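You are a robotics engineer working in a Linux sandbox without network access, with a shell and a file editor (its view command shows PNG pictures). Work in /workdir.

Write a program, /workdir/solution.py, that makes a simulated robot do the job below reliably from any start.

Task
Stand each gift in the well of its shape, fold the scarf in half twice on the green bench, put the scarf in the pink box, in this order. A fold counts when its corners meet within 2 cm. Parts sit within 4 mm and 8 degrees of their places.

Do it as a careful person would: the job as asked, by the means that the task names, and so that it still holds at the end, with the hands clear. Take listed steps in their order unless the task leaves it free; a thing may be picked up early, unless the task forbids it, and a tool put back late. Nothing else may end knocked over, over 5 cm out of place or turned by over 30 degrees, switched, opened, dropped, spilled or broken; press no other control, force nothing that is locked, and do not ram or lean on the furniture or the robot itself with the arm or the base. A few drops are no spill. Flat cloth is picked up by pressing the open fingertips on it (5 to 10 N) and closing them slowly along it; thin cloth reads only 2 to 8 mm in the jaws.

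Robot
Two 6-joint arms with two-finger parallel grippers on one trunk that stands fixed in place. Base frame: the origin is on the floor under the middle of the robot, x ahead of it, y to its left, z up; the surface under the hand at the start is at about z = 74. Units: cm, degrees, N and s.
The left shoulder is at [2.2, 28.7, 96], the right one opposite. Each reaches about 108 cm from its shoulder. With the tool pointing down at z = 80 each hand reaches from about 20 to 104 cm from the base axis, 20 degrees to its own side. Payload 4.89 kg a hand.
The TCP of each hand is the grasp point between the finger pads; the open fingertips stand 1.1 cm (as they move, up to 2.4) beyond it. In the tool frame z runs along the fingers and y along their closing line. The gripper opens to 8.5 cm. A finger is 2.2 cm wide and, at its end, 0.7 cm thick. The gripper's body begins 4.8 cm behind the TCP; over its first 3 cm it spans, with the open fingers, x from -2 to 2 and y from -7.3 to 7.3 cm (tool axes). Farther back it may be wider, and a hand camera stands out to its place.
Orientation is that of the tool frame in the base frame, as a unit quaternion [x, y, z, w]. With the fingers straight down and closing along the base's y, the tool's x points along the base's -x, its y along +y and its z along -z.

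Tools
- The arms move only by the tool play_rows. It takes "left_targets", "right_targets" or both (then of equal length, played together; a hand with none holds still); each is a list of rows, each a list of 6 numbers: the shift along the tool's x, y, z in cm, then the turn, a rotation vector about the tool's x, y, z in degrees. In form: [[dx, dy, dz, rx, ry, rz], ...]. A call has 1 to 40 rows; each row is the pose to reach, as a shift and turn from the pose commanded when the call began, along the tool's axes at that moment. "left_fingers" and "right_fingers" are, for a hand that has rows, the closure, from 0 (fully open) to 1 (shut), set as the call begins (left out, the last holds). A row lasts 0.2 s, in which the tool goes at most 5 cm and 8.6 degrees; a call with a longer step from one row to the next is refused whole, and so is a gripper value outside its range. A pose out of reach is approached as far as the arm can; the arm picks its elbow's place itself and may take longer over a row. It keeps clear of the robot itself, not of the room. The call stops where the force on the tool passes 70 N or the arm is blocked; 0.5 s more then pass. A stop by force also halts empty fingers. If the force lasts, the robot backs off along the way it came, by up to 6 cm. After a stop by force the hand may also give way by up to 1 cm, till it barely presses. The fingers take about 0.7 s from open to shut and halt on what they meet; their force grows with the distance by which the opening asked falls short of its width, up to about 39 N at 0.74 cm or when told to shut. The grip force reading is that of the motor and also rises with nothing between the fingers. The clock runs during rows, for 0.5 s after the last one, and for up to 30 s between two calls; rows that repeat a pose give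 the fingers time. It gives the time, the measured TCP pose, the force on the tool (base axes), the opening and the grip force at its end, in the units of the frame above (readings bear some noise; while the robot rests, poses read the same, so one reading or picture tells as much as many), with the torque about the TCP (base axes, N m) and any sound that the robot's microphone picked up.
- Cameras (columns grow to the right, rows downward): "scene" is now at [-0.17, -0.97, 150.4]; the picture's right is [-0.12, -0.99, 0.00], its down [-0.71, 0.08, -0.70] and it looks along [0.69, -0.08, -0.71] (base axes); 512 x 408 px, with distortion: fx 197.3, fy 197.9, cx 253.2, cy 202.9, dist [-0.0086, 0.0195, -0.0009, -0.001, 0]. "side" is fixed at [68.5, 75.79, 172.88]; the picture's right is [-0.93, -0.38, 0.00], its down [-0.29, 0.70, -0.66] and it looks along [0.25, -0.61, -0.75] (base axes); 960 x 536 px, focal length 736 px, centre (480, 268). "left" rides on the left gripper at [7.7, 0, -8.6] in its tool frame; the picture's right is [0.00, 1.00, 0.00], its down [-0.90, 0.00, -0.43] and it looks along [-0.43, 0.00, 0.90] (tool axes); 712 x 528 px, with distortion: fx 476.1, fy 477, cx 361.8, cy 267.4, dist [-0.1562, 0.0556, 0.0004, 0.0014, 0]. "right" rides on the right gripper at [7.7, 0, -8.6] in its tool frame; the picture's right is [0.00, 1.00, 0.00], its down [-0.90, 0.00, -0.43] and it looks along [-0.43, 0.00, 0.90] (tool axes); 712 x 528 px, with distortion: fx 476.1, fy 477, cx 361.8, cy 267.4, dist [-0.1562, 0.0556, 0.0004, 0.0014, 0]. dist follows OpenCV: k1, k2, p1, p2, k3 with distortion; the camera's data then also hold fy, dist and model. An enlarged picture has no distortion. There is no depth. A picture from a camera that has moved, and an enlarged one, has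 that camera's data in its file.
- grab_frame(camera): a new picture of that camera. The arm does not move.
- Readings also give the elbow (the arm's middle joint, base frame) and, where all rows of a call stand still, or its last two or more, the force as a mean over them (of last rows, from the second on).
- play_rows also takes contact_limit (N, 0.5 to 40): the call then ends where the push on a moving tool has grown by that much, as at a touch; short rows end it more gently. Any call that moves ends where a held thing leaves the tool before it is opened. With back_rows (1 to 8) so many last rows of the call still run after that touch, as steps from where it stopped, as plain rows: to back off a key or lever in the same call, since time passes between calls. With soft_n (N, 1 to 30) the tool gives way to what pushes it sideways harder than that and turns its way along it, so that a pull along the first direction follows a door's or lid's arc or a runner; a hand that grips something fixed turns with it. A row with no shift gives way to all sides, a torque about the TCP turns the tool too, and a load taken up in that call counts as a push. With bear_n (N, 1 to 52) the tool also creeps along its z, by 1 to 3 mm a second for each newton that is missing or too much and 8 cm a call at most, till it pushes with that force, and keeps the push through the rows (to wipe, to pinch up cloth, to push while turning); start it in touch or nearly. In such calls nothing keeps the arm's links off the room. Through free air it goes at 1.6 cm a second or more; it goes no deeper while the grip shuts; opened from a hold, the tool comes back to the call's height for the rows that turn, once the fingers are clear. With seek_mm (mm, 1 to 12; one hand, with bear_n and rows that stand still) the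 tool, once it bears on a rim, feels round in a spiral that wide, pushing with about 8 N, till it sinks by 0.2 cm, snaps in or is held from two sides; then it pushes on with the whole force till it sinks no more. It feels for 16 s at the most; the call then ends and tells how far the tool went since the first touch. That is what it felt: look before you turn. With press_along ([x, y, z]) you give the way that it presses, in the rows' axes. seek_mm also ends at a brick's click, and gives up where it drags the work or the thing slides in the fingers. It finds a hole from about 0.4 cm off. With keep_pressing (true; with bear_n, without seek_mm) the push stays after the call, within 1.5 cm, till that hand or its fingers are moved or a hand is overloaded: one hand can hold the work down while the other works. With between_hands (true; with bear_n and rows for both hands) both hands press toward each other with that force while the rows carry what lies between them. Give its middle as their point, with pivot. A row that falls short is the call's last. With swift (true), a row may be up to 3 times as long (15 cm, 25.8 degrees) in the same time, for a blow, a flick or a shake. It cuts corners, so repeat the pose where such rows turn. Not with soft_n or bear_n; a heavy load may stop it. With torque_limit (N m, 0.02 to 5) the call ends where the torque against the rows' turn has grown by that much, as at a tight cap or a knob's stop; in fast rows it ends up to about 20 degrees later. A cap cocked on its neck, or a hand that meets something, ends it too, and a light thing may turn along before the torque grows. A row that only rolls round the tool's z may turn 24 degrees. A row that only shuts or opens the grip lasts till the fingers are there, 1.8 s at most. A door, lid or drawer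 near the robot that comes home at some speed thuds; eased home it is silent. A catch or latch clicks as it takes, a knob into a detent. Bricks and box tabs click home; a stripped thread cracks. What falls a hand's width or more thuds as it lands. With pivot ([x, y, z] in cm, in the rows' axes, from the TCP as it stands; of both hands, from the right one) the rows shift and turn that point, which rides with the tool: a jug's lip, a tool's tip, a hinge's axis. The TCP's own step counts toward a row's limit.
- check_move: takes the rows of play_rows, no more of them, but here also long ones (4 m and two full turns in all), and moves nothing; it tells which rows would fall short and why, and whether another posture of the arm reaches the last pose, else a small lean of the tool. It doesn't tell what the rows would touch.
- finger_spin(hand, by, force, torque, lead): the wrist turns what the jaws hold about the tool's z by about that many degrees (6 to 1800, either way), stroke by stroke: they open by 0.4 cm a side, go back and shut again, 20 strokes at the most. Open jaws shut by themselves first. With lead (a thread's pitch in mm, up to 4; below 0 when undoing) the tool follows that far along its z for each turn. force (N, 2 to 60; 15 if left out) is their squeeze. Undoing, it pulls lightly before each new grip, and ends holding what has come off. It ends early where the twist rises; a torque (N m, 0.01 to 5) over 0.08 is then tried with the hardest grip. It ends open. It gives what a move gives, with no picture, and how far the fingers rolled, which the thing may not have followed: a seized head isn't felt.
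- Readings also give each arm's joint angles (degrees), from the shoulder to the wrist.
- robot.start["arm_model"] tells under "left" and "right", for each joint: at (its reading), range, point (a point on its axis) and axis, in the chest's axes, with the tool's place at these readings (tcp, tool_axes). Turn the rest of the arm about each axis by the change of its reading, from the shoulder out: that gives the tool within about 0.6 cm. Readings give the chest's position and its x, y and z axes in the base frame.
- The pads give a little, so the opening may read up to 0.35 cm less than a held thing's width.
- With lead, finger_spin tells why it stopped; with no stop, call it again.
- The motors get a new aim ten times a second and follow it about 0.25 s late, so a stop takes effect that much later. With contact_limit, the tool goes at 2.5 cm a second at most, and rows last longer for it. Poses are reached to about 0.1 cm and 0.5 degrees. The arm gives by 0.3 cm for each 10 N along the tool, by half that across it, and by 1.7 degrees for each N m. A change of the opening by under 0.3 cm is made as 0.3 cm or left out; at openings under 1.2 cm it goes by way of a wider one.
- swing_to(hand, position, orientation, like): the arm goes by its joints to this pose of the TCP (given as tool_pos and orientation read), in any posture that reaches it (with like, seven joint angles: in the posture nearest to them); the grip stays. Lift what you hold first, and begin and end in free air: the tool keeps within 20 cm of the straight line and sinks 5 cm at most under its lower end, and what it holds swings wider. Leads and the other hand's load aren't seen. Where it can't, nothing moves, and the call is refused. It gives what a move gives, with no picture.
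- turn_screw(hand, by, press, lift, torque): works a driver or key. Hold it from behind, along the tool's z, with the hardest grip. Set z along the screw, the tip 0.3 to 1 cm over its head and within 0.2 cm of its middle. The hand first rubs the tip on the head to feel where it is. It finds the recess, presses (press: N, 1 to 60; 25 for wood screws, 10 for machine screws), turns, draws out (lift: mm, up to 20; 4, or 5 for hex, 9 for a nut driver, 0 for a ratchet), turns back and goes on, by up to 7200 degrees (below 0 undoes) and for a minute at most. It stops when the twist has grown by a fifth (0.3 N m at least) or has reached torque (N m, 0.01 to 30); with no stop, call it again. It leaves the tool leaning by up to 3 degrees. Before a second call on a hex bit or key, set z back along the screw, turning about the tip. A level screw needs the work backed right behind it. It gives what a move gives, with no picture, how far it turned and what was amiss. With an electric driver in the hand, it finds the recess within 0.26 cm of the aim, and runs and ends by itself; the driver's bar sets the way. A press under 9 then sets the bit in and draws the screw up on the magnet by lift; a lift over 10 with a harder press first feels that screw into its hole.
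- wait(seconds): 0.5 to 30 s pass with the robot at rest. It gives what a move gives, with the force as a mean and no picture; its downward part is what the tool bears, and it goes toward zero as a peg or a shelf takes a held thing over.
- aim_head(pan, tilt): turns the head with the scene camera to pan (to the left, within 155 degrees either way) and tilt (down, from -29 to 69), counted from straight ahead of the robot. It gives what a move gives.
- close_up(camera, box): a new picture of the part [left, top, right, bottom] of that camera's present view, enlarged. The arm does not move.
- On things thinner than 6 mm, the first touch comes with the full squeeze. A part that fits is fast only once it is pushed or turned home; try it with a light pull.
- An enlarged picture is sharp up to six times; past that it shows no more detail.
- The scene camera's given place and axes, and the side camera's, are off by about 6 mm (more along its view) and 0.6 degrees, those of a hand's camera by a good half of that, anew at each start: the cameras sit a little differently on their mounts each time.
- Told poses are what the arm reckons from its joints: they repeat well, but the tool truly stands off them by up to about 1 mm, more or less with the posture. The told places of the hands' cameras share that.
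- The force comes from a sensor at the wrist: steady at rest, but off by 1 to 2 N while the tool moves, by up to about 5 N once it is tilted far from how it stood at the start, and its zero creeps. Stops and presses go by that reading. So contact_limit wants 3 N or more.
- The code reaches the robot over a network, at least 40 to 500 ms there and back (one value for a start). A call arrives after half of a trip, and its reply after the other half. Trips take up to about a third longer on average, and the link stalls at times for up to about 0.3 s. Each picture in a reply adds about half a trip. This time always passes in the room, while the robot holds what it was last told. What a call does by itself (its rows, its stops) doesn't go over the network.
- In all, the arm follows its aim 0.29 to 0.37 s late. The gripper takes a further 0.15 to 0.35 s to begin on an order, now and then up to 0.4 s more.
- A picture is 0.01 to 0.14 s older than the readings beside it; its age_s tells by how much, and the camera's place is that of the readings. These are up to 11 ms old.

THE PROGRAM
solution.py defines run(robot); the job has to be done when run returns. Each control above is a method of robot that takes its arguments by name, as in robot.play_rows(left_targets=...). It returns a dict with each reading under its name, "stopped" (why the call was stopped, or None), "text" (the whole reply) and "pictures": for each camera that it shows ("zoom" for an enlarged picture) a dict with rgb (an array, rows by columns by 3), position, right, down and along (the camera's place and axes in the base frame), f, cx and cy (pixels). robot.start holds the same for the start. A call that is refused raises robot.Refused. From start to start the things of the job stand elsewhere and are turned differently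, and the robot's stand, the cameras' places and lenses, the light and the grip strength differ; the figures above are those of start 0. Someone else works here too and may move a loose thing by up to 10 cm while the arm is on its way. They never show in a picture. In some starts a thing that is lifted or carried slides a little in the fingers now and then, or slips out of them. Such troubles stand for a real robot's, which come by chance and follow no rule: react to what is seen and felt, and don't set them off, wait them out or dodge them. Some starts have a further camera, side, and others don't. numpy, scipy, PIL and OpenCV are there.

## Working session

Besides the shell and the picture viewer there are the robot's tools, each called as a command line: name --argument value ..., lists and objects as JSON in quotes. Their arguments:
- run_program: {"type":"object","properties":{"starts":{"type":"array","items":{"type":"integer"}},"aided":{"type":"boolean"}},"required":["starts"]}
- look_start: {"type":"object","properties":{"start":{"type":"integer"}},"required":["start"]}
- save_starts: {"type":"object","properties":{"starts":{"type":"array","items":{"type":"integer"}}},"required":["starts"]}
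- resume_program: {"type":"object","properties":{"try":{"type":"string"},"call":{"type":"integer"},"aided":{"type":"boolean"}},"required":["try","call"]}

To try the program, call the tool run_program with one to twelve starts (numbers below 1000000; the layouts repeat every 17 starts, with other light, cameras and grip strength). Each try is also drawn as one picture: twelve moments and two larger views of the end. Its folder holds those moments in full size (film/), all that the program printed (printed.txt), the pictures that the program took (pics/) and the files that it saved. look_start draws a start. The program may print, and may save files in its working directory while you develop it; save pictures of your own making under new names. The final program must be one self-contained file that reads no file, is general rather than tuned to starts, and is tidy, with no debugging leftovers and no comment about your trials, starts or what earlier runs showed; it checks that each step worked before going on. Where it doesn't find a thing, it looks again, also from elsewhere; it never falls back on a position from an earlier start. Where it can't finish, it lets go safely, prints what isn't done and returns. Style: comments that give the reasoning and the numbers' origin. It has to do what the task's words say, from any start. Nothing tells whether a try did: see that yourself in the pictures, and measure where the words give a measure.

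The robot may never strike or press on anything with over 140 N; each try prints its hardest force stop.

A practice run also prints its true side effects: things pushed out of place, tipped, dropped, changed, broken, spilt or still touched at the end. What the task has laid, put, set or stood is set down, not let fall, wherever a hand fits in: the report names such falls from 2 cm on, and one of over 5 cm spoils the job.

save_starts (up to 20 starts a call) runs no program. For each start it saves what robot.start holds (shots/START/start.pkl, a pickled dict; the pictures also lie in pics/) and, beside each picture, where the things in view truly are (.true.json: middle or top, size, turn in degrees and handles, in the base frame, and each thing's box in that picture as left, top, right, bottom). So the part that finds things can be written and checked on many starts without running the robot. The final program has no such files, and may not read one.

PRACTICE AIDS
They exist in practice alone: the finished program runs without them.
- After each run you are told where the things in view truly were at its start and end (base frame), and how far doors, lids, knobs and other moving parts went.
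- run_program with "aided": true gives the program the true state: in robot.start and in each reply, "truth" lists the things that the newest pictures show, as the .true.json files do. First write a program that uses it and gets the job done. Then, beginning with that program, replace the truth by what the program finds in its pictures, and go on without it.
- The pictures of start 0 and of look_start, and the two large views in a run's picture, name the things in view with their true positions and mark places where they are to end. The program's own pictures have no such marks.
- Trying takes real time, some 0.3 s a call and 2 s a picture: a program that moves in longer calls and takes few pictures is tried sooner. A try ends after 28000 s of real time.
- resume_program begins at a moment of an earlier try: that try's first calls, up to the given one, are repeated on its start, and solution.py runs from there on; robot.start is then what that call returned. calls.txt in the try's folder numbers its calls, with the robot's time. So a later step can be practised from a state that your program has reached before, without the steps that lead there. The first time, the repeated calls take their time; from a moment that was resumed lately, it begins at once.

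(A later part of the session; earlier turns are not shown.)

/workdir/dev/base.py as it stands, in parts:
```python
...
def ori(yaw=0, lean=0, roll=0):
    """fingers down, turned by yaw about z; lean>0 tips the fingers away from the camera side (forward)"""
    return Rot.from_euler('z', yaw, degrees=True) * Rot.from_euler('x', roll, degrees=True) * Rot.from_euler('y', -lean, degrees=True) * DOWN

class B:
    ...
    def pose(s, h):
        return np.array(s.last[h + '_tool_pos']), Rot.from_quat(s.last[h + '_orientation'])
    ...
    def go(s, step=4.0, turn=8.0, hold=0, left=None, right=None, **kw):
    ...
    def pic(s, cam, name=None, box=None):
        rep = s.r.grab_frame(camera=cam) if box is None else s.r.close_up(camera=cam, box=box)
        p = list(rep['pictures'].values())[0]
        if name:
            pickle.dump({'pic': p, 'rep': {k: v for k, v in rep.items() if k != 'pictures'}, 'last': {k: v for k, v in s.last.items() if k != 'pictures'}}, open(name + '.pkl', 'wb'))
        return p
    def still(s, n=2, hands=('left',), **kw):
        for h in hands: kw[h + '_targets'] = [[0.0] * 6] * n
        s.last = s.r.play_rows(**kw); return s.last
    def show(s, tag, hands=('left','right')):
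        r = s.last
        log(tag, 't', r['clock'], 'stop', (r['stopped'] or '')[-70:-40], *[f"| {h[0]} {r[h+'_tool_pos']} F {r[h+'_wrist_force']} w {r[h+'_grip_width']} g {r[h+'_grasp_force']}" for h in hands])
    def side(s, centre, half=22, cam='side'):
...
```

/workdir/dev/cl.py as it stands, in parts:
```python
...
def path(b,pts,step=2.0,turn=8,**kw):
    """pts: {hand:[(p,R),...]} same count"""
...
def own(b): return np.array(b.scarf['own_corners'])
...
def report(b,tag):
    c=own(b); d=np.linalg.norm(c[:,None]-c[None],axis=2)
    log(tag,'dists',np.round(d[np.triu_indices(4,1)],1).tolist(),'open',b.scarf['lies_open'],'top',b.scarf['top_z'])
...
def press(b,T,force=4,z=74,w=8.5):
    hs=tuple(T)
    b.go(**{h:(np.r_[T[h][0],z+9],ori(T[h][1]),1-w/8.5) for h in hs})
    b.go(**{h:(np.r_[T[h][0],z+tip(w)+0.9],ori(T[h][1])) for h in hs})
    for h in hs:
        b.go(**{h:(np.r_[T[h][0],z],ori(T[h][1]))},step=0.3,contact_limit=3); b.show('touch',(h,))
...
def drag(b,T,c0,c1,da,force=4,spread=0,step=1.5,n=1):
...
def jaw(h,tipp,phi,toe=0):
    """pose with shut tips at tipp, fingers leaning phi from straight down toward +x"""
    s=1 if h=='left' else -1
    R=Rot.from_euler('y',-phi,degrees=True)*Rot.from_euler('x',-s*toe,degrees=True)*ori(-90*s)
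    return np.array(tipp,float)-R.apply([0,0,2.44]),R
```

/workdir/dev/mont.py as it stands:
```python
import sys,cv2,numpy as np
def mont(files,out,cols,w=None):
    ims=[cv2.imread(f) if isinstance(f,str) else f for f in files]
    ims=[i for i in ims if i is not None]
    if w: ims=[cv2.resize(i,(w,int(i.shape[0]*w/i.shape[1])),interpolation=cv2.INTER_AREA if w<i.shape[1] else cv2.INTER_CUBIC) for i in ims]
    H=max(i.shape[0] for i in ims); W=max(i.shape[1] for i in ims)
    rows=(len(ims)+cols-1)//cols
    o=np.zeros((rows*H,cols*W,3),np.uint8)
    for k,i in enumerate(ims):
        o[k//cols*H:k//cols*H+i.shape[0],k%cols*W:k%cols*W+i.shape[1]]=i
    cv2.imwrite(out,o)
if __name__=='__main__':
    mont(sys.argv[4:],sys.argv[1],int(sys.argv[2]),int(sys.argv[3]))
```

resume_program --try "012_start2" --call 34 --aided true

```text
start 2: the program ran to its end; ended at 101 s after 23 calls; force stops 0; side effects: none; picture: runs/013_start2/film.png
truly, at the start (base frame, cm): ring box middle [65.0, -48.8, 75.5], turned -170.0 degrees; scent bottle middle [80.0, -67.4, 76.2], turned -59.0 degrees; pill box middle [66.0, -25.0, 75.2], turned -168.0 degrees; lipstick case middle [61.2, -33.4, 77.2], turned 146.0 degrees; scarf ring middle [66.1, -18.8, 75.2], turned -141.0 degrees; brooch box middle [64.8, -70.1, 75.4], turned -99.0 degrees; locket box middle [67.5, -59.5, 75.3], turned 179.0 degrees; scarf middle [82.0, 6.3, 74.1], its own corners [[61.7, 21.1, 74.0], [66.6, -13.7, 74.0], [102.3, -8.7, 74.0], [97.3, 26.4, 74.0]], 100% lying open; green bench top [92.7, -32.5, 74.0], turned -90.0 degrees; pink box top [84.0, -32.5, 74.4], turned -90.0 degrees; pink box middle [84.0, -38.5, 75.5], turned -90.0 degrees
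truly, at the end (base frame, cm): ring box middle [65.0, -48.8, 75.5], turned -170.0 degrees; scent bottle middle [80.0, -67.4, 76.2], turned -59.0 degrees; pill box middle [66.0, -25.0, 75.2], turned -168.0 degrees; lipstick case middle [61.2, -33.4, 77.2], turned 146.0 degrees; scarf ring middle [66.1, -18.8, 75.2], turned -141.0 degrees; brooch box middle [64.8, -70.1, 75.4], turned -99.0 degrees; locket box middle [67.5, -59.5, 75.3], turned 179.0 degrees; scarf middle [69.5, 5.5, 74.3], its own corners [[77.8, -2.8, 74.1], [78.1, -2.9, 74.2], [78.0, -3.2, 75.0], [78.0, -2.8, 74.0]], 25% lying open; green bench top [92.7, -32.5, 74.0], turned -90.0 degrees; pink box top [84.0, -32.5, 74.4], turned -90.0 degrees; folded teal t-shirt middle [78.6, 48.0, 79.2], turned -91.0 degrees; folded teal t-shirt middle [79.3, 47.4, 77.1], turned -89.0 degrees; pink box middle [84.0, -38.5, 75.5], turned -90.0 degrees; folded teal t-shirt middle [79.2, 47.7, 75.0], turned -89.0 degrees
```

```bash
cd /workdir; cat runs/013_start2/log.txt | cut -c1-400; ls runs/013_start2/pics; python3 dev/mont.py v/a.png 3 600 $(ls runs/013_start2/pics/*.png | tail -12); tail -25 runs/013_start2/calls.txt
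```

```text
   scarf {'centre': [73.3, 5.4, 74.1], 'top_z': 75.4, 'own_corners': [[91.0, -3.2, 74.1], [55.5, -3.2, 74.1], [55.5, -3.4, 73.7], [91.4, -2.8, 74.0]], 'lies_open': 0.51}
before t 69.2 stop  | l [51.4, 12.94, 77.08] F [-2.4, 0.1, 0.5] w 8.51 g 0.2 | r [51.45, -1.88, 77.11] F [-1.1, -0.8, -1.5] w 8.51 g 0.0
clock: 69.2
left_tool_pos: [51.4, 12.94, 77.08]
left_orientation: [0.648, 0.552, 0.284, 0.44]
left_wrist_force: [-2.4, 0.1, 0.5]
left_ft_torque: [-0.03, -0.1, 0.09]
left_grip_width: 8.51
left_grasp_force: 0.2
left_joint angles: [19.3, 60.7, 0.0, 135.1, 259.1, 92.3, -81.2]
left_elbow: [40.79, 29.1, 116.81]
right_tool_pos: [51.45, -1.88, 77.11]
right_orientation: [0.649, -0.554, 0.282, -0.439]
right_wrist_force: [-1.1, -0.8, -1.5]
right_ft_torque: [0.13, -0.21, 0.03]
right_grip_width: 8.51
right_grasp_force: 0.0
right_joint angles: [35.3, 58.1, 0.0, 123.4, 243.1, 106.5, -73.6]
right_elbow: [34.99, -20.6, 118.51]
left joints allow a turn about the tool's z of: [90.0, -250.0]
right joints allow a turn about the tool's z of: [240.0, -100.0]
chest position: [0.01, -0.0, 96.0]
chest axes: [[1.0, 0.0, -0.0001], [0.0, 1.0, 0.0001], [0.0001, -0.0001, 1.0]]
head pan, tilt: [-20.7, 41.3]
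at t 70.7 stop  | l [55.53, 12.93, 75.15] F [-2.5, 0.0, 0.3] w 7.25 g 0.1 | r [55.49, -1.85, 75.17] F [-1.3, -0.8, -1.5] w 7.33 g 0.1
[[17.0, 62.7, 0.0, 129.1, 255.0, 90.2, -82.2], [31.9, 61.3, 0.0, 118.1, 241.8, 103.1, -75.2]]
   scarf {'centre': [73.3, 5.4, 74.1], 'top_z': 75.4, 'own_corners': [[91.0, -3.2, 74.1], [55.5, -3.2, 74.1], [55.5, -3.4, 73.7], [91.4, -2.8, 74.0]], 'lies_open': 0.51}
shut t 76.9 stop  | l [55.35, 12.94, 75.33] F [-7.5, -0.2, 3.4] w 0.18 g 24.9 | r [55.33, -1.75, 75.3] F [-6.6, -1.5, 1.7] w 0.22 g 24.9
   scarf {'centre': [73.0, 5.5, 74.2], 'top_z': 75.3, 'own_corners': [[90.6, -3.2, 74.1], [55.5, -3.0, 75.3], [55.6, -3.4, 75.1], [91.1, -2.8, 74.0]], 'lies_open': 0.51}
pulled t 80.7 stop  | l [44.28, 12.93, 81.63] F [-1.8, -0.3, 0.1] w 0.15 g 24.8 | r [44.27, -1.82, 81.63] F [-0.8, -0.3, -1.0] w 0.15 g 25.0
   scarf {'centre': [60.1, 5.5, 75.5], 'top_z': 81.6, 'own_corners': [[77.4, -3.1, 74.0], [44.4, -3.1, 81.5], [44.5, -3.4, 81.4], [77.8, -2.8, 74.0]], 'lies_open': 0.47}
over t 87.0 stop  | l [75.89, 13.12, 76.99] F [0.0, 0.2, 1.3] w 0.15 g 25.0 | r [75.9, -1.58, 77.06] F [-0.7, 0.1, 0.5] w 0.15 g 24.5
   scarf {'centre': [69.4, 5.5, 74.4], 'top_z': 77.1, 'own_corners': [[77.8, -2.8, 74.4], [75.9, -2.8, 76.8], [75.9, -3.2, 76.9], [78.0, -2.8, 74.0]], 'lies_open': 0.25}
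   scarf {'centre': [69.5, 5.5, 74.3], 'top_z': 75.7, 'own_corners': [[77.8, -2.8, 74.1], [78.1, -2.9, 74.2], [78.0, -3.2, 75.0], [78.0, -2.8, 74.0]], 'lies_open': 0.25}
fold2 dists [0.3, 1.0, 0.2, 0.9, 0.2, 1.1] open 0.25 top 75.7
048_side.json
048_side.png
049_zoom.json
049_zoom.png
053_left.json
053_left.png
054_zoom.json
054_zoom.png
056_left.json
056_left.png
059_left.json
059_left.png
060_zoom.json
060_zoom.png
062_zoom.json
062_zoom.png
063_left.json
063_left.png
066_zoom.json
066_zoom.png
072_left.json
072_left.png
074_zoom.json
074_zoom.png
33 61.6 s play_rows
34 65.0 s play_rows
35 65.3 s grab_frame
36 65.8 s close_up
37 69.2 s play_rows
38 70.7 s play_rows
39 71.1 s grab_frame
40 71.6 s close_up
41 74.2 s play_rows
42 74.6 s grab_frame
43 76.9 s play_rows
44 77.2 s grab_frame
45 77.6 s close_up
46 80.7 s play_rows
47 81.0 s close_up
48 81.5 s grab_frame
49 87.0 s play_rows
50 87.3 s close_up
51 90.2 s play_rows
52 91.9 s play_rows
53 96.0 s play_rows
54 97.4 s play_rows
55 97.7 s grab_frame
56 100.4 s play_rows
57 100.7 s close_up
```

View /workdir/v/a.png

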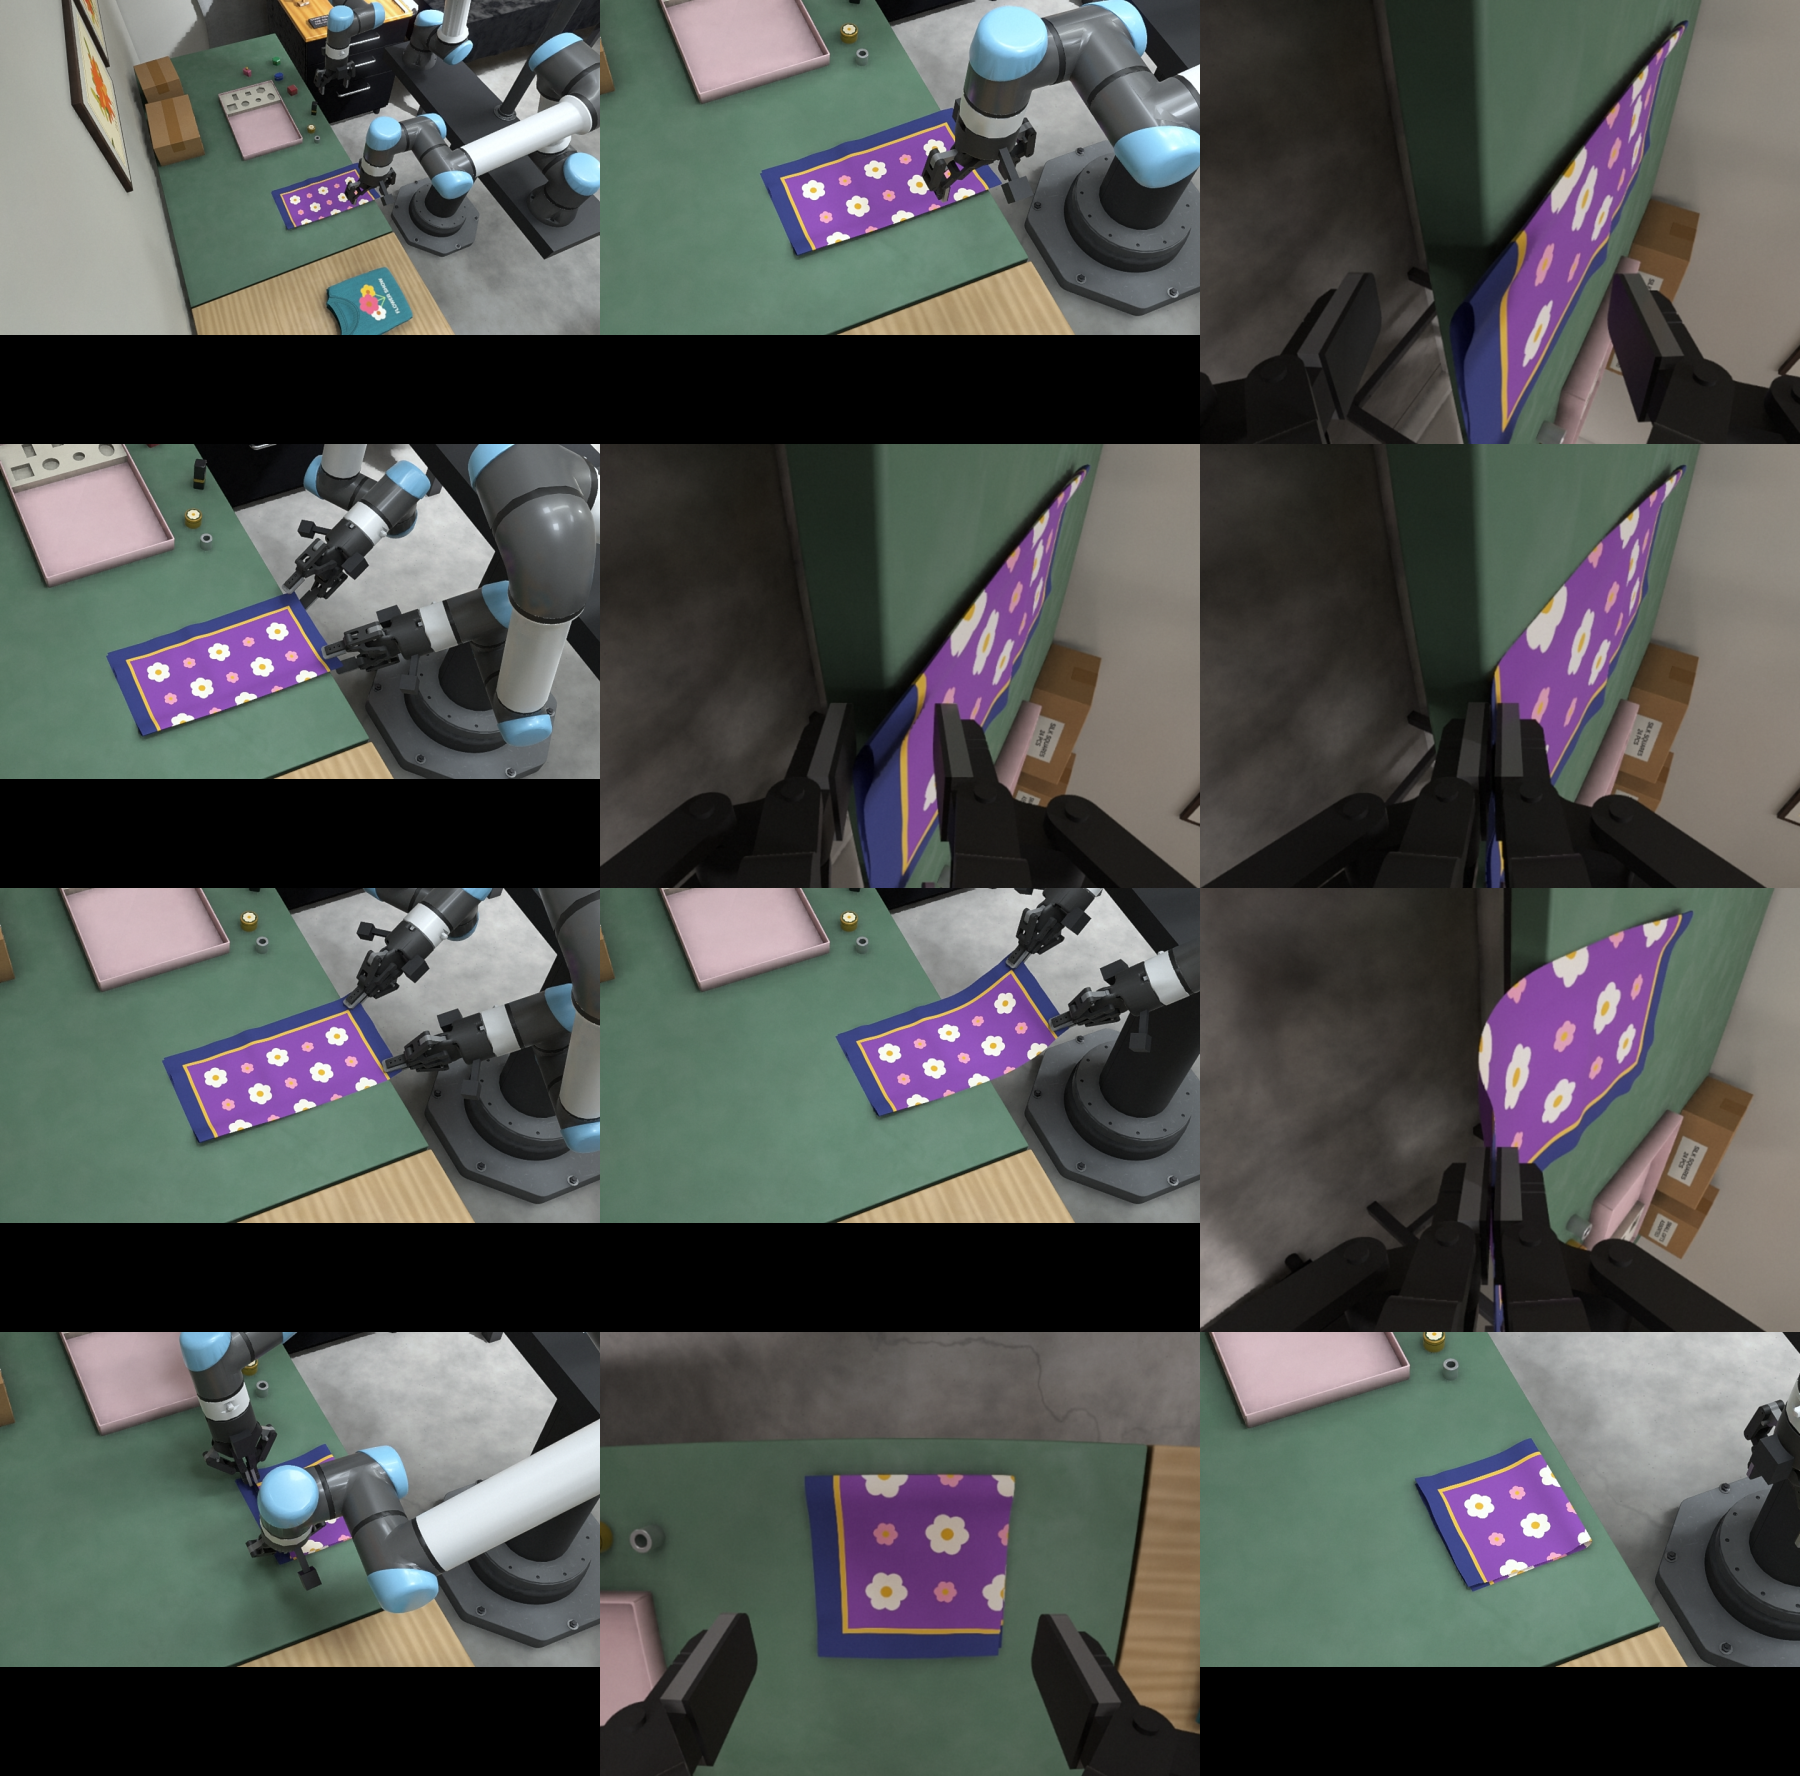

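```bash
cd /workdir; cat > dev/e10.py <<'E'
def run(robot):
    b = B(robot); XE=58.5; over=3.2; phi=62; h='right'
    C=np.array([69.3,5.6]); T={h:(C,0)}
    press(b,T); drag(b,T,C,C+[XE-over-60.6,0],0)
    J=lambda p,ph: jaw(h,p,ph,0); y=C[1]
    path(b,{h:[J([XE-5,y,88],30),J([XE-5,y,76],phi)]},step=4); b.side([70,5,74],28)
    b.go(**{h:J([XE-.8,y,74.7],phi)+(0.15,)},step=2); b.show('at'); b.pic(h)
    b.still(4,(h,),right_fingers=0.7); b.still(4,(h,),right_fingers=1); b.show('shut'); b.pic(h)
    path(b,{h:[J([XE-1,y,78],55),J([XE+6,y,88],30),J([XE+12,y,95],20)]},step=2); b.show('lifted'); b.side([70,5,82],28); report(b,'hang')
    X,Y=84,-32.5
    path(b,{h:[J([X+11,Y,95],20)]},step=2.5); b.show('over'); b.side([X,Y,82],28); report(b,'hang')
    path(b,{h:[J([X+10.5,Y,91],20),J([X+5,Y,85],25),J([X-2,Y,79],30),J([X-6.5,Y,75.6],30)]},step=1.5); b.show('laid'); b.side([X,Y,82],28); report(b,'laid')
    b.still(4,(h,),right_fingers=0.5); b.pic(h)
    path(b,{h:[J([X-8.5,Y,79],30),J([X-10,Y,88],20)]},step=2)
    b.go(right=([X-5,Y,100],ori(0,-10),0)); b.pic(h); b.go(right=([55,-30,100],ori(0))); b.side([X,Y,76],20); report(b,'end')
E
cat dev/base.py dev/cl.py dev/e10.py > solution.py
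```

```text
(no output)
```

resume_program --try "013_start2" --call 56 --aided true

```text
start 2: the program ran to its end; ended at 151 s after 26 calls; force stops 0; side effects: none; picture: runs/014_start2/film.png
truly, at the start (base frame, cm): ring box middle [65.0, -48.8, 75.5], turned -170.0 degrees; scent bottle middle [80.0, -67.4, 76.2], turned -59.0 degrees; pill box middle [66.0, -25.0, 75.2], turned -168.0 degrees; lipstick case middle [61.2, -33.4, 77.2], turned 146.0 degrees; scarf ring middle [66.1, -18.8, 75.2], turned -141.0 degrees; brooch box middle [64.8, -70.1, 75.4], turned -99.0 degrees; locket box middle [67.5, -59.5, 75.3], turned 179.0 degrees; scarf middle [82.0, 6.3, 74.1], its own corners [[61.7, 21.1, 74.0], [66.6, -13.7, 74.0], [102.3, -8.7, 74.0], [97.3, 26.4, 74.0]], 100% lying open; green bench top [92.7, -32.5, 74.0], turned -90.0 degrees; pink box top [84.0, -32.5, 74.4], turned -90.0 degrees; pink box middle [84.0, -38.5, 75.5], turned -90.0 degrees
truly, at the end (base frame, cm): ring box middle [65.0, -48.8, 75.5], turned -170.0 degrees; scent bottle middle [80.0, -67.4, 76.2], turned -59.0 degrees; pill box middle [66.0, -25.0, 75.2], turned -168.0 degrees; lipstick case middle [61.2, -33.4, 77.2], turned 146.0 degrees; scarf ring middle [66.1, -18.8, 75.2], turned -141.0 degrees; brooch box middle [64.8, -70.1, 75.4], turned -99.0 degrees; locket box middle [67.5, -59.5, 75.3], turned 179.0 degrees; scarf middle [83.8, -32.4, 75.2], its own corners [[90.5, -40.9, 75.2], [92.1, -40.7, 75.1], [91.9, -41.3, 75.6], [90.6, -37.2, 74.5]], 23% lying open; green bench top [92.7, -32.5, 74.0], turned -90.0 degrees; pink box top [84.0, -32.5, 74.4], turned -90.0 degrees; folded teal t-shirt middle [78.6, 48.0, 79.2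], turned -91.0 degrees; folded teal t-shirt middle [79.3, 47.4, 77.1], turned -89.0 degrees; pink box middle [84.0, -38.5, 75.5], turned -90.0 degrees; folded teal t-shirt middle [79.2, 47.7, 75.0], turned -89.0 degrees
```

```bash
cd /workdir; cat runs/014_start2/log.txt | cut -c1-400; python3 dev/mont.py v/a.png 3 600 $(ls runs/014_start2/pics/*.png | tail -9); tail -27 runs/014_start2/calls.txt | tr '\n' ';'
```

```text
touch t 107.4 stop ommanded pose now lies on the  | r [69.31, 5.57, 75.31] F [0.1, -0.2, 1.8] w 8.51 g 0.5
dragged t 109.1 stop  | l [49.94, 29.94, 100.03] F [0.0, -0.2, 0.0] w 8.51 g 0.1 | r [64.03, 5.64, 75.27] F [2.7, -0.1, 4.7] w 8.51 g 0.7
   scarf {'centre': [64.6, 5.5, 74.4], 'top_z': 76.3, 'own_corners': [[72.6, -3.0, 74.1], [72.9, -2.8, 74.2], [72.8, -3.1, 75.0], [72.7, -3.0, 74.0]], 'lies_open': 0.24}
at t 117.2 stop  | l [49.95, 29.94, 100.03] F [0.0, -0.2, -0.3] w 8.51 g 0.1 | r [55.51, 5.61, 75.87] F [-1.0, -1.0, -0.7] w 7.29 g 0.0
shut t 122.7 stop  | l [49.95, 29.94, 100.03] F [-0.1, 0.0, -0.2] w 8.51 g 0.0 | r [55.49, 5.61, 75.87] F [-0.5, -1.2, -0.3] w 0.22 g 24.5
lifted t 127.8 stop  | l [49.95, 29.94, 100.03] F [0.1, -0.3, -0.1] w 8.51 g 0.0 | r [69.81, 5.66, 97.24] F [-0.5, 0.0, -0.3] w 0.18 g 24.7
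   scarf {'centre': [71.4, 5.6, 88.0], 'top_z': 96.1, 'own_corners': [[69.7, -2.2, 79.7], [72.0, -2.4, 79.9], [72.3, -3.1, 80.4], [67.8, -1.1, 78.7]], 'lies_open': 0.09}
hang dists [2.3, 2.8, 2.4, 0.9, 4.6, 5.2] open 0.09 top 96.1
over t 133.0 stop  | l [49.95, 29.95, 100.03] F [0.2, -0.4, -0.4] w 8.51 g 0.2 | r [94.13, -32.52, 97.45] F [-1.0, 0.4, -0.2] w 0.18 g 25.0
   scarf {'centre': [95.6, -32.7, 88.1], 'top_z': 96.3, 'own_corners': [[93.9, -40.5, 80.0], [95.9, -40.6, 80.0], [96.2, -41.4, 80.6], [91.9, -39.4, 79.0]], 'lies_open': 0.09}
hang dists [2.0, 2.5, 2.5, 1.0, 4.3, 5.0] open 0.09 top 96.3
laid t 138.4 stop  | l [49.95, 29.94, 100.03] F [0.2, -0.3, -0.3] w 8.51 g 0.1 | r [76.18, -32.44, 77.73] F [-0.2, 0.3, 0.3] w 0.18 g 24.4
   scarf {'centre': [83.8, -32.3, 75.4], 'top_z': 78.1, 'own_corners': [[90.2, -40.5, 75.7], [92.1, -40.2, 75.9], [91.9, -40.9, 76.4], [90.9, -37.1, 74.4]], 'lies_open': 0.23}
laid dists [1.9, 1.9, 3.7, 0.9, 3.6, 4.4] open 0.23 top 78.1
   scarf {'centre': [83.8, -32.4, 75.2], 'top_z': 76.6, 'own_corners': [[90.5, -40.9, 75.2], [92.1, -40.7, 75.1], [91.9, -41.3, 75.6], [90.6, -37.2, 74.5]], 'lies_open': 0.23}
end dists [1.6, 1.5, 3.8, 0.8, 3.9, 4.4] open 0.23 top 76.6
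56 100.4 s play_rows;57 104.3 s play_rows;58 105.6 s play_rows;59 107.4 s play_rows;60 109.1 s play_rows;61 110.6 s play_rows;62 114.7 s play_rows;63 115.0 s grab_frame;64 115.5 s close_up;65 117.2 s play_rows;66 117.5 s grab_frame;67 120.4 s play_rows;68 122.7 s play_rows;69 123.0 s grab_frame;70 127.8 s play_rows;71 128.1 s close_up;72 133.0 s play_rows;73 133.3 s close_up;74 138.4 s play_rows;75 138.7 s close_up;76 141.4 s play_rows;77 141.7 s grab_frame;78 144.2 s play_rows;79 147.7 s play_rows;80 148.0 s grab_frame;81 150.4 s play_rows;82 150.8 s close_up;
```

View /workdir/v/a.png

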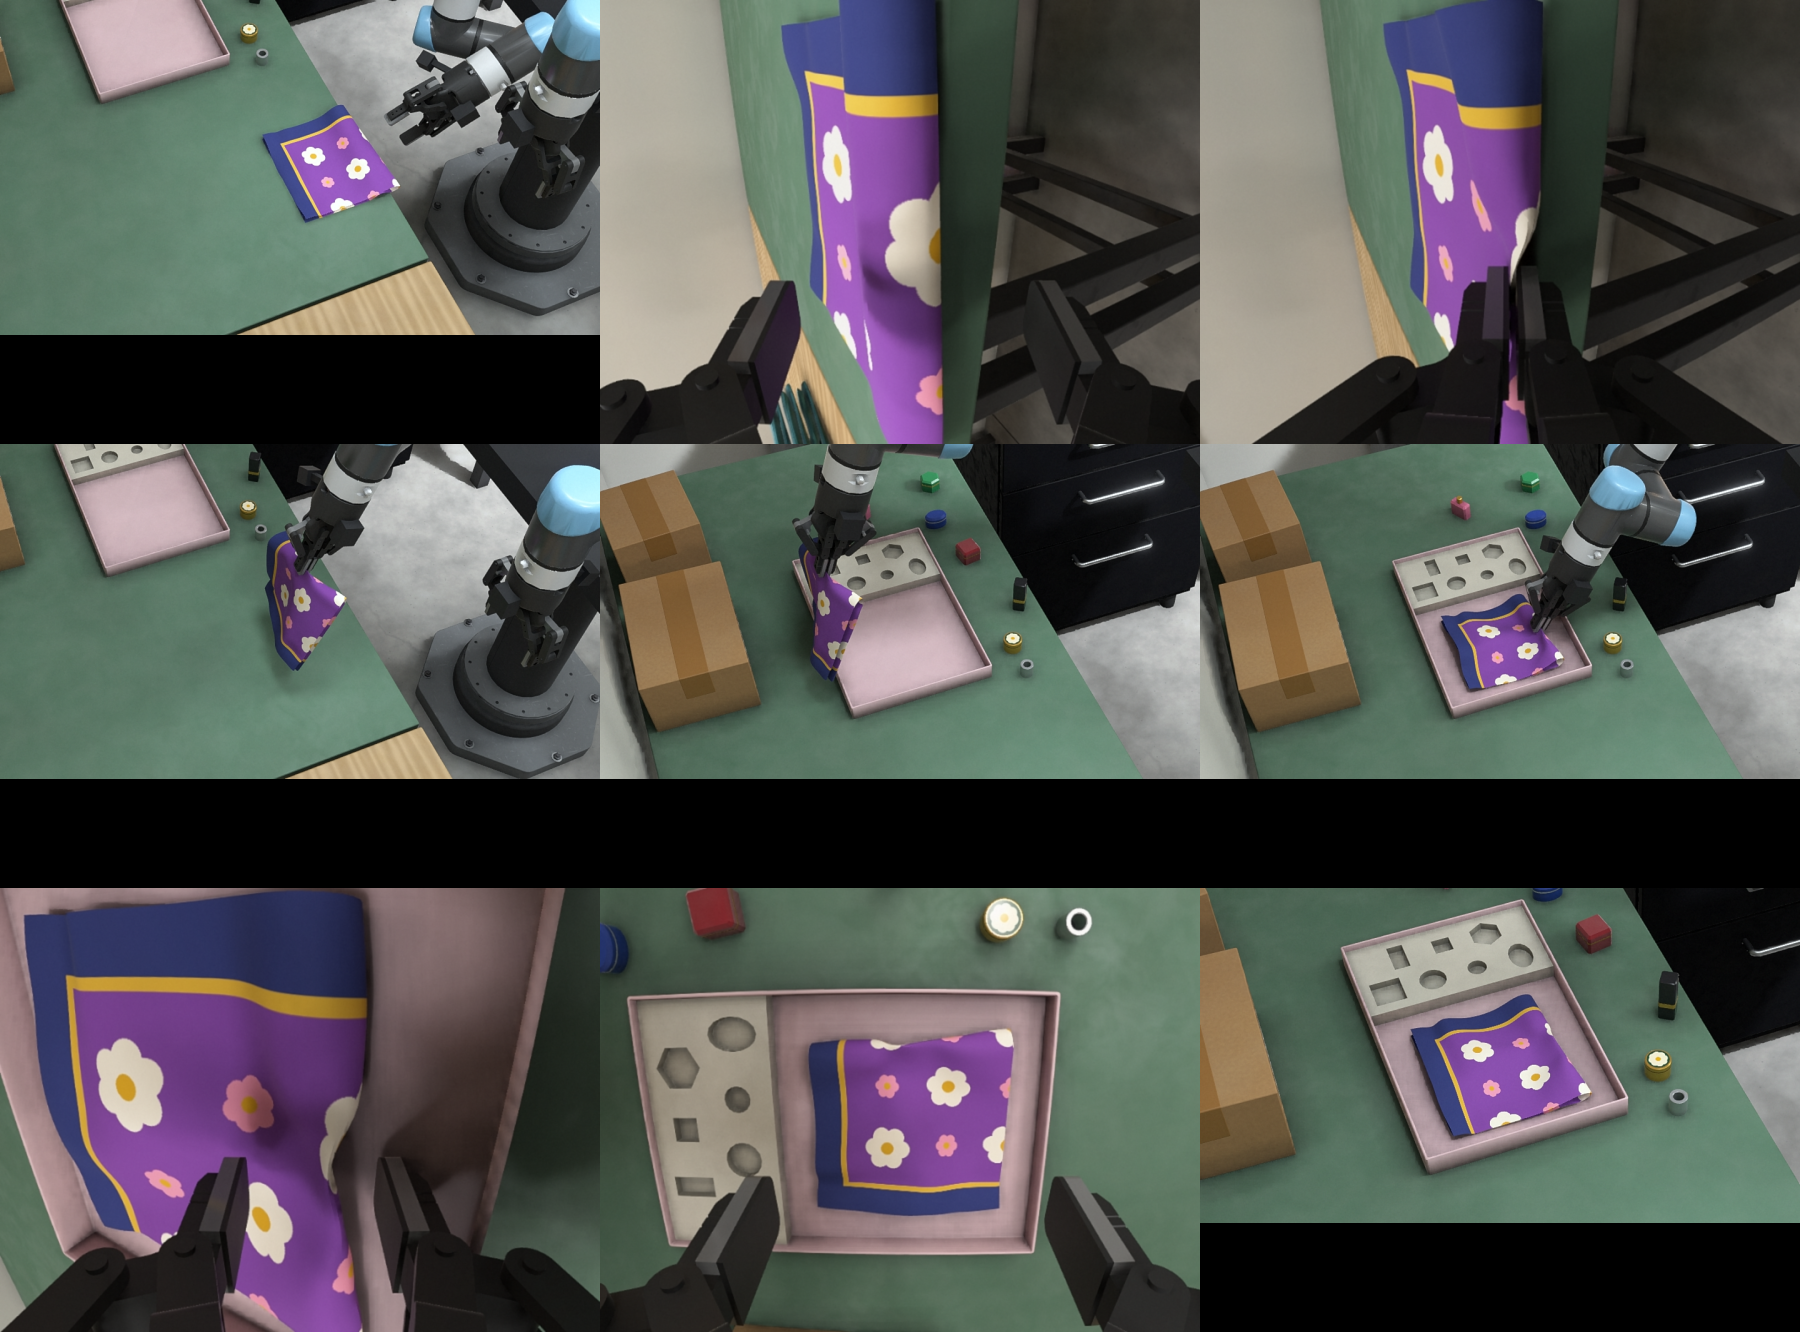

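```bash
cd /workdir; cat > dev/e11.py <<'E'
def run(robot):
    b = B(robot); XE=58.5; over=3.2; phi=62; h='right'
    C=np.array([69.3,5.6]); T={h:(C,90)}
    press(b,T); z=b.pose(h)[0][2]
    path(b,{h:[(np.r_[C+[2,0],z],ori(90-20)),(np.r_[C+[2,0],z],ori(90-70)),(np.r_[C,z],ori(0)),(np.r_[C+[XE-over-60.6,0],z],ori(0))]},step=1.5,bear_n=4)
    path(b,{h:[(b.pose(h)[0]+[0,0,6],b.pose(h)[1])]},step=3)
    J=lambda p,ph: jaw(h,p,ph,0); y=C[1]
    path(b,{h:[J([XE-5,y,88],30),J([XE-5,y,76],phi)]},step=4); b.side([70,5,74],28); report(b,'turned')
    b.go(**{h:J([XE-.8,y,74.7],phi)+(0.15,)},step=2); b.show('at'); b.pic(h)
    b.still(4,(h,),right_fingers=0.7); b.still(4,(h,),right_fingers=1); b.show('shut'); b.pic(h)
    path(b,{h:[J([XE-1,y,78],55),J([XE+6,y,88],30),J([XE+12,y,95],20)]},step=2); b.show('lifted'); b.side([70,5,82],28); report(b,'hang')
    X,Y=84,-32.5
    path(b,{h:[J([X+11,Y,95],20)]},step=2.5); b.show('over'); b.side([X,Y,82],28); report(b,'hang')
    path(b,{h:[J([X+10.5,Y,91],20),J([X+5,Y,85],25),J([X-2,Y,79],30),J([X-6.5,Y,75.6],30)]},step=1.5); b.show('laid'); b.side([X,Y,82],28); report(b,'laid')
    b.still(4,(h,),right_fingers=0.5); b.pic(h)
    path(b,{h:[J([X-8.5,Y,79],30),J([X-10,Y,88],20)]},step=2)
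    b.go(right=([X-5,Y,100],ori(0,-10),0)); b.pic(h); b.go(right=([55,-30,100],ori(0))); b.side([X,Y,76],20); report(b,'end')
E
cat dev/base.py dev/cl.py dev/e11.py > solution.py
```

```text
(no output)
```

resume_program --try "013_start2" --call 56 --aided true

```text
start 2: the program ran to its end; ended at 154 s after 26 calls; force stops 0; side effects: none; picture: runs/015_start2/film.png
truly, at the start (base frame, cm): ring box middle [65.0, -48.8, 75.5], turned -170.0 degrees; scent bottle middle [80.0, -67.4, 76.2], turned -59.0 degrees; pill box middle [66.0, -25.0, 75.2], turned -168.0 degrees; lipstick case middle [61.2, -33.4, 77.2], turned 146.0 degrees; scarf ring middle [66.1, -18.8, 75.2], turned -141.0 degrees; brooch box middle [64.8, -70.1, 75.4], turned -99.0 degrees; locket box middle [67.5, -59.5, 75.3], turned 179.0 degrees; scarf middle [82.0, 6.3, 74.1], its own corners [[61.7, 21.1, 74.0], [66.6, -13.7, 74.0], [102.3, -8.7, 74.0], [97.3, 26.4, 74.0]], 100% lying open; green bench top [92.7, -32.5, 74.0], turned -90.0 degrees; pink box top [84.0, -32.5, 74.4], turned -90.0 degrees; pink box middle [84.0, -38.5, 75.5], turned -90.0 degrees
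truly, at the end (base frame, cm): ring box middle [65.0, -48.8, 75.5], turned -170.0 degrees; scent bottle middle [80.0, -67.4, 76.2], turned -59.0 degrees; pill box middle [66.0, -25.0, 75.2], turned -168.0 degrees; lipstick case middle [61.2, -33.4, 77.2], turned 146.0 degrees; scarf ring middle [66.1, -18.8, 75.2], turned -141.0 degrees; brooch box middle [64.8, -70.1, 75.4], turned -99.0 degrees; locket box middle [67.5, -59.5, 75.3], turned 179.0 degrees; scarf middle [84.1, -32.5, 75.4], its own corners [[79.9, -43.2, 74.4], [79.0, -43.2, 74.5], [78.1, -42.6, 74.4], [79.8, -35.3, 74.4]], 23% lying open; green bench top [92.7, -32.5, 74.0], turned -90.0 degrees; pink box top [84.0, -32.5, 74.4], turned -90.0 degrees; folded teal t-shirt middle [78.6, 48.0, 79.2], turned -91.0 degrees; folded teal t-shirt middle [79.3, 47.4, 77.1], turned -89.0 degrees; pink box middle [84.0, -38.5, 75.5], turned -90.0 degrees; folded teal t-shirt middle [79.2, 47.7, 75.0], turned -89.0 degrees
```

```bash
cd /workdir; cat runs/015_start2/log.txt | cut -c1-400; python3 dev/mont.py v/a.png 3 500 $(ls runs/015_start2/pics/*.png | tail -9); tail -27 runs/015_start2/calls.txt | tr '\n' ';'
```

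```text
touch t 108.5 stop ommanded pose now lies on the  | r [69.26, 5.64, 75.31] F [-0.2, 0.0, 1.4] w 8.51 g 0.1
   scarf {'centre': [65.2, 5.5, 74.4], 'top_z': 76.8, 'own_corners': [[61.0, -5.1, 74.0], [59.9, -5.2, 74.1], [58.6, -4.4, 74.1], [61.2, -5.2, 74.0]], 'lies_open': 0.26}
turned dists [1.1, 2.5, 0.2, 1.5, 1.3, 2.7] open 0.26 top 76.8
at t 120.9 stop  | l [49.95, 29.96, 100.03] F [0.1, 0.0, 0.3] w 8.51 g 0.1 | r [55.52, 5.62, 75.85] F [-0.9, -1.0, -0.8] w 7.29 g 0.0
shut t 126.4 stop  | l [49.95, 29.96, 100.03] F [0.2, 0.3, 0.3] w 8.51 g 0.0 | r [55.64, 5.58, 75.83] F [-0.2, -0.4, -0.1] w 0.18 g 24.5
lifted t 130.6 stop  | l [49.94, 29.96, 100.03] F [0.1, -0.2, 0.3] w 8.51 g 0.0 | r [69.63, 5.49, 97.29] F [-0.7, 0.0, -0.5] w 0.18 g 24.7
   scarf {'centre': [71.0, 5.4, 87.4], 'top_z': 97.8, 'own_corners': [[66.2, -3.3, 90.4], [66.5, -3.7, 91.5], [69.8, -4.4, 93.0], [66.0, -3.2, 90.3]], 'lies_open': 0.08}
hang dists [1.2, 4.6, 0.2, 3.7, 1.4, 4.8] open 0.08 top 97.8
over t 135.9 stop  | l [49.97, 29.93, 100.02] F [-0.4, -0.5, -0.3] w 8.51 g 0.2 | r [94.19, -32.45, 97.08] F [-0.5, 0.0, -0.2] w 0.18 g 24.8
   scarf {'centre': [95.6, -32.4, 87.2], 'top_z': 97.6, 'own_corners': [[91.5, -42.0, 90.8], [93.1, -42.8, 92.1], [94.2, -42.3, 92.8], [88.6, -37.7, 89.2]], 'lies_open': 0.1}
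hang dists [2.2, 3.4, 5.4, 1.4, 7.4, 8.1] open 0.1 top 97.6
laid t 141.3 stop  | l [49.95, 29.96, 100.03] F [-0.2, -0.5, -0.3] w 8.51 g 0.0 | r [76.14, -32.43, 77.89] F [-0.1, -0.5, 0.1] w 0.18 g 25.2
   scarf {'centre': [84.2, -32.4, 75.6], 'top_z': 78.0, 'own_corners': [[80.1, -43.1, 74.5], [79.1, -43.1, 74.7], [77.7, -42.1, 74.7], [80.0, -35.3, 74.4]], 'lies_open': 0.22}
laid dists [1.0, 2.6, 7.8, 1.7, 7.9, 7.2] open 0.22 top 78.0
   scarf {'centre': [84.1, -32.5, 75.4], 'top_z': 77.7, 'own_corners': [[79.9, -43.2, 74.4], [79.0, -43.2, 74.5], [78.1, -42.6, 74.4], [79.8, -35.3, 74.4]], 'lies_open': 0.23}
end dists [0.9, 1.9, 7.9, 1.1, 7.9, 7.5] open 0.23 top 77.7
56 100.4 s play_rows;57 104.5 s play_rows;58 106.7 s play_rows;59 108.5 s play_rows;60 112.8 s play_rows;61 114.1 s play_rows;62 118.4 s play_rows;63 118.7 s grab_frame;64 119.2 s close_up;65 120.9 s play_rows;66 121.2 s grab_frame;67 124.1 s play_rows;68 126.4 s play_rows;69 126.7 s grab_frame;70 130.6 s play_rows;71 130.9 s close_up;72 135.9 s play_rows;73 136.3 s close_up;74 141.3 s play_rows;75 141.7 s close_up;76 144.1 s play_rows;77 144.4 s grab_frame;78 146.9 s play_rows;79 150.2 s play_rows;80 150.6 s grab_frame;81 153.1 s play_rows;82 153.4 s close_up;
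```

View /workdir/v/a.png

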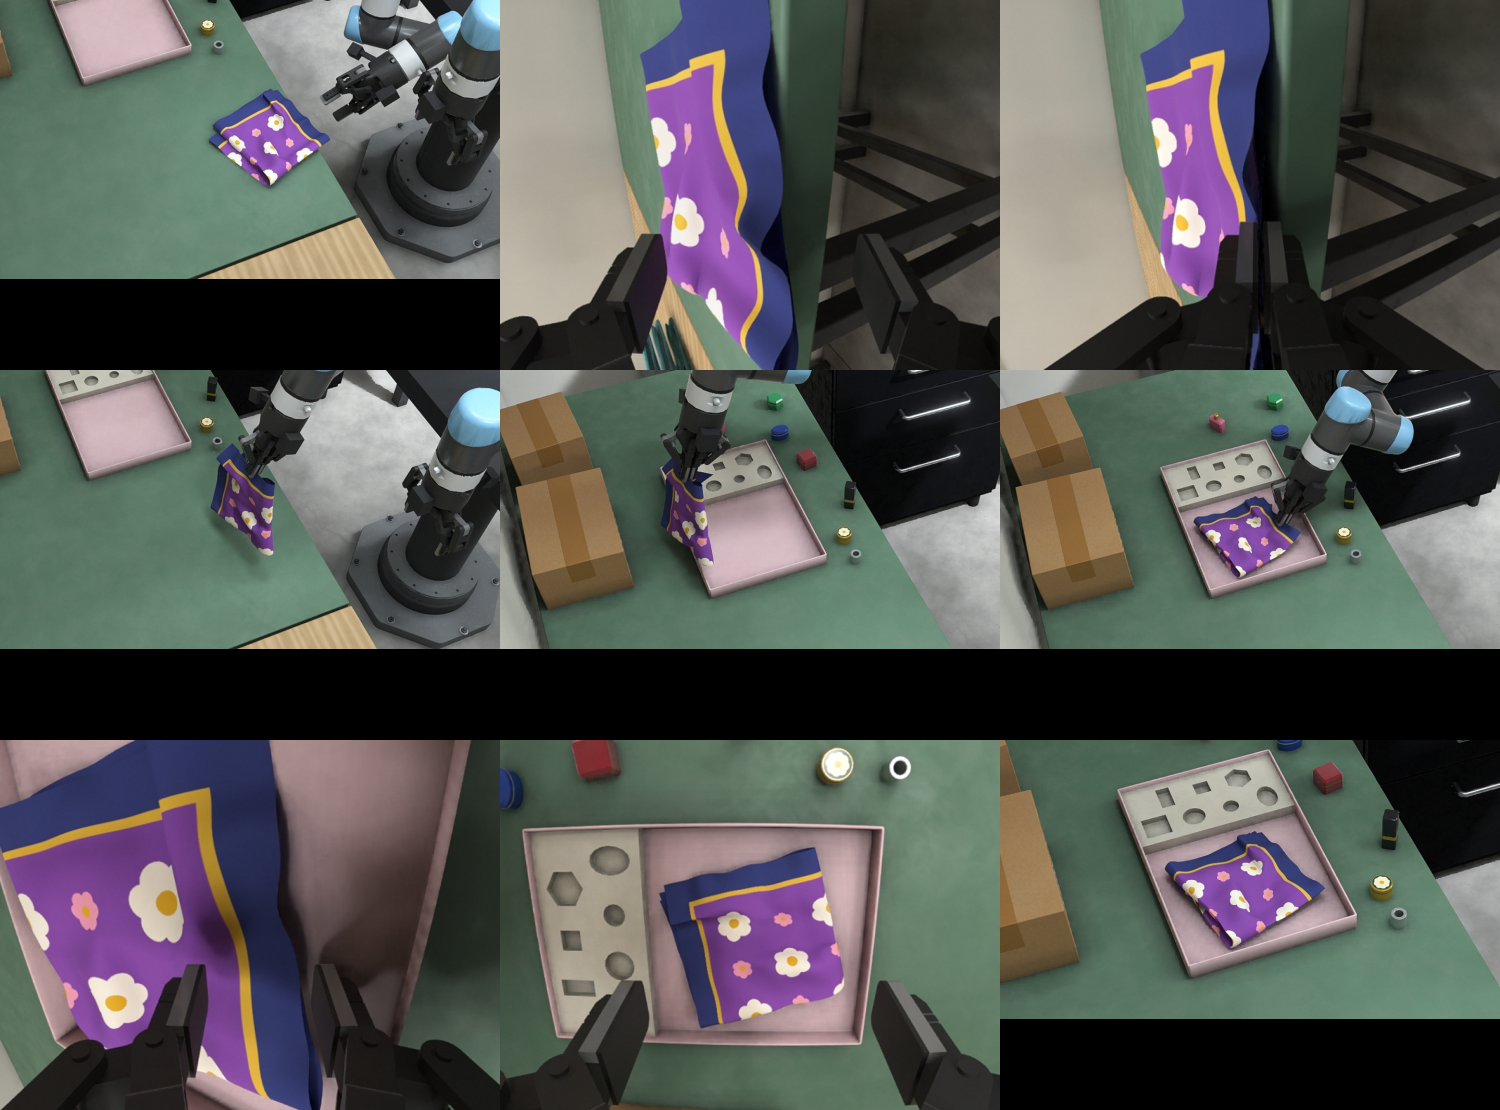

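```bash
cd /workdir; cat > dev/e12.py <<'E'
def run(robot):
    b = B(robot); XE=58.5; over=3.2; phi=62; h='right'
    C=np.array([69.3,5.6]); hs=('left','right'); S={'left':1,'right':-1}
    def P(k,c,a,z):
        Rz=Rot.from_euler('z',a,degrees=True); R=Rz*Rot.from_euler('x',-S[k]*20,degrees=True)*ori(-90*S[k])
        return np.r_[c,z]+Rz.apply([0,S[k]*5.5,0])-R.apply([0,0,1.1]),R
    b.go(**{k:P(k,C,0,84)+(0,) for k in hs}); b.go(**{k:P(k,C,0,75.8) for k in hs})
    for k in hs: b.go(**{k:P(k,C,0,73.5)},step=0.3,contact_limit=3); b.show('touch',(k,))
    z=b.pose('left')[0][2]-1.1*np.cos(np.radians(20))
    W=[(C+[3,0],-15),(C+[3,0],-30),(C+[3,0],-45),(C+[3,0],-60),(C+[2,0],-75),(C,-90),(C+[XE-over-60.6,0],-90)]
    path(b,{k:[P(k,c,a,z) for c,a in W] for k in hs},step=1.5,bear_n=4); b.show('turned'); b.side([70,5,80],28)
    path(b,{k:[(b.pose(k)[0]+[0,0,8],b.pose(k)[1])] for k in hs},step=3)
    b.go(left=([65,30,100],ori(-90)),right=([52,-10,90],ori(90)))
    b.side([70,5,74],28); report(b,'turned'); c=own(b).mean(0)
    J=lambda p,ph: jaw(h,p,ph,0); y=c[1]+2.5
    path(b,{h:[J([XE-5,y,88],30),J([XE-5,y,76],phi)]},step=4)
    b.go(**{h:J([XE-.8,y,74.7],phi)+(0.15,)},step=2); b.show('at'); b.pic(h)
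    b.still(4,(h,),right_fingers=0.7); b.still(4,(h,),right_fingers=1); b.show('shut'); b.pic(h)
    def K(p,ph,a):
        q,R=jaw(h,[0,0,0],ph,0); Rz=Rot.from_euler('z',a,degrees=True); return np.array(p)+Rz.apply(q),Rz*R
    path(b,{h:[J([XE-.5,y+1,78],55),J([XE+5,y+4,88],30),J([XE+10,y+7,100],15)]},step=2); b.show('lifted'); b.side([70,5,85],28); report(b,'hang')
    X,Y=84,-32.5
    path(b,{h:[K([X+10,Y+10,100],15,0)]},step=2.5); b.show('over'); b.side([X,Y,85],28); report(b,'hang')
    path(b,{h:[K([X+10,Y+10,96],15,0),K([X+4,Y+4,87],20,0),K([X-2,Y-2,80],25,0),K([X-6.5,Y-6.5,75.6],25,0)]},step=1.5); b.show('laid'); b.side([X,Y,82],28); report(b,'laid')
    b.still(4,(h,),right_fingers=0.5)
    path(b,{h:[J([X-8.5,Y-6.5,79],25),J([X-10,Y-6.5,88],20)]},step=2)
    b.go(right=([X-5,Y,100],ori(0,-10),0)); b.pic(h); b.go(right=([55,-30,100],ori(0))); b.side([X,Y,76],20); report(b,'end')
E
cat dev/base.py dev/cl.py dev/e12.py > solution.py
```

```text
(no output)
```

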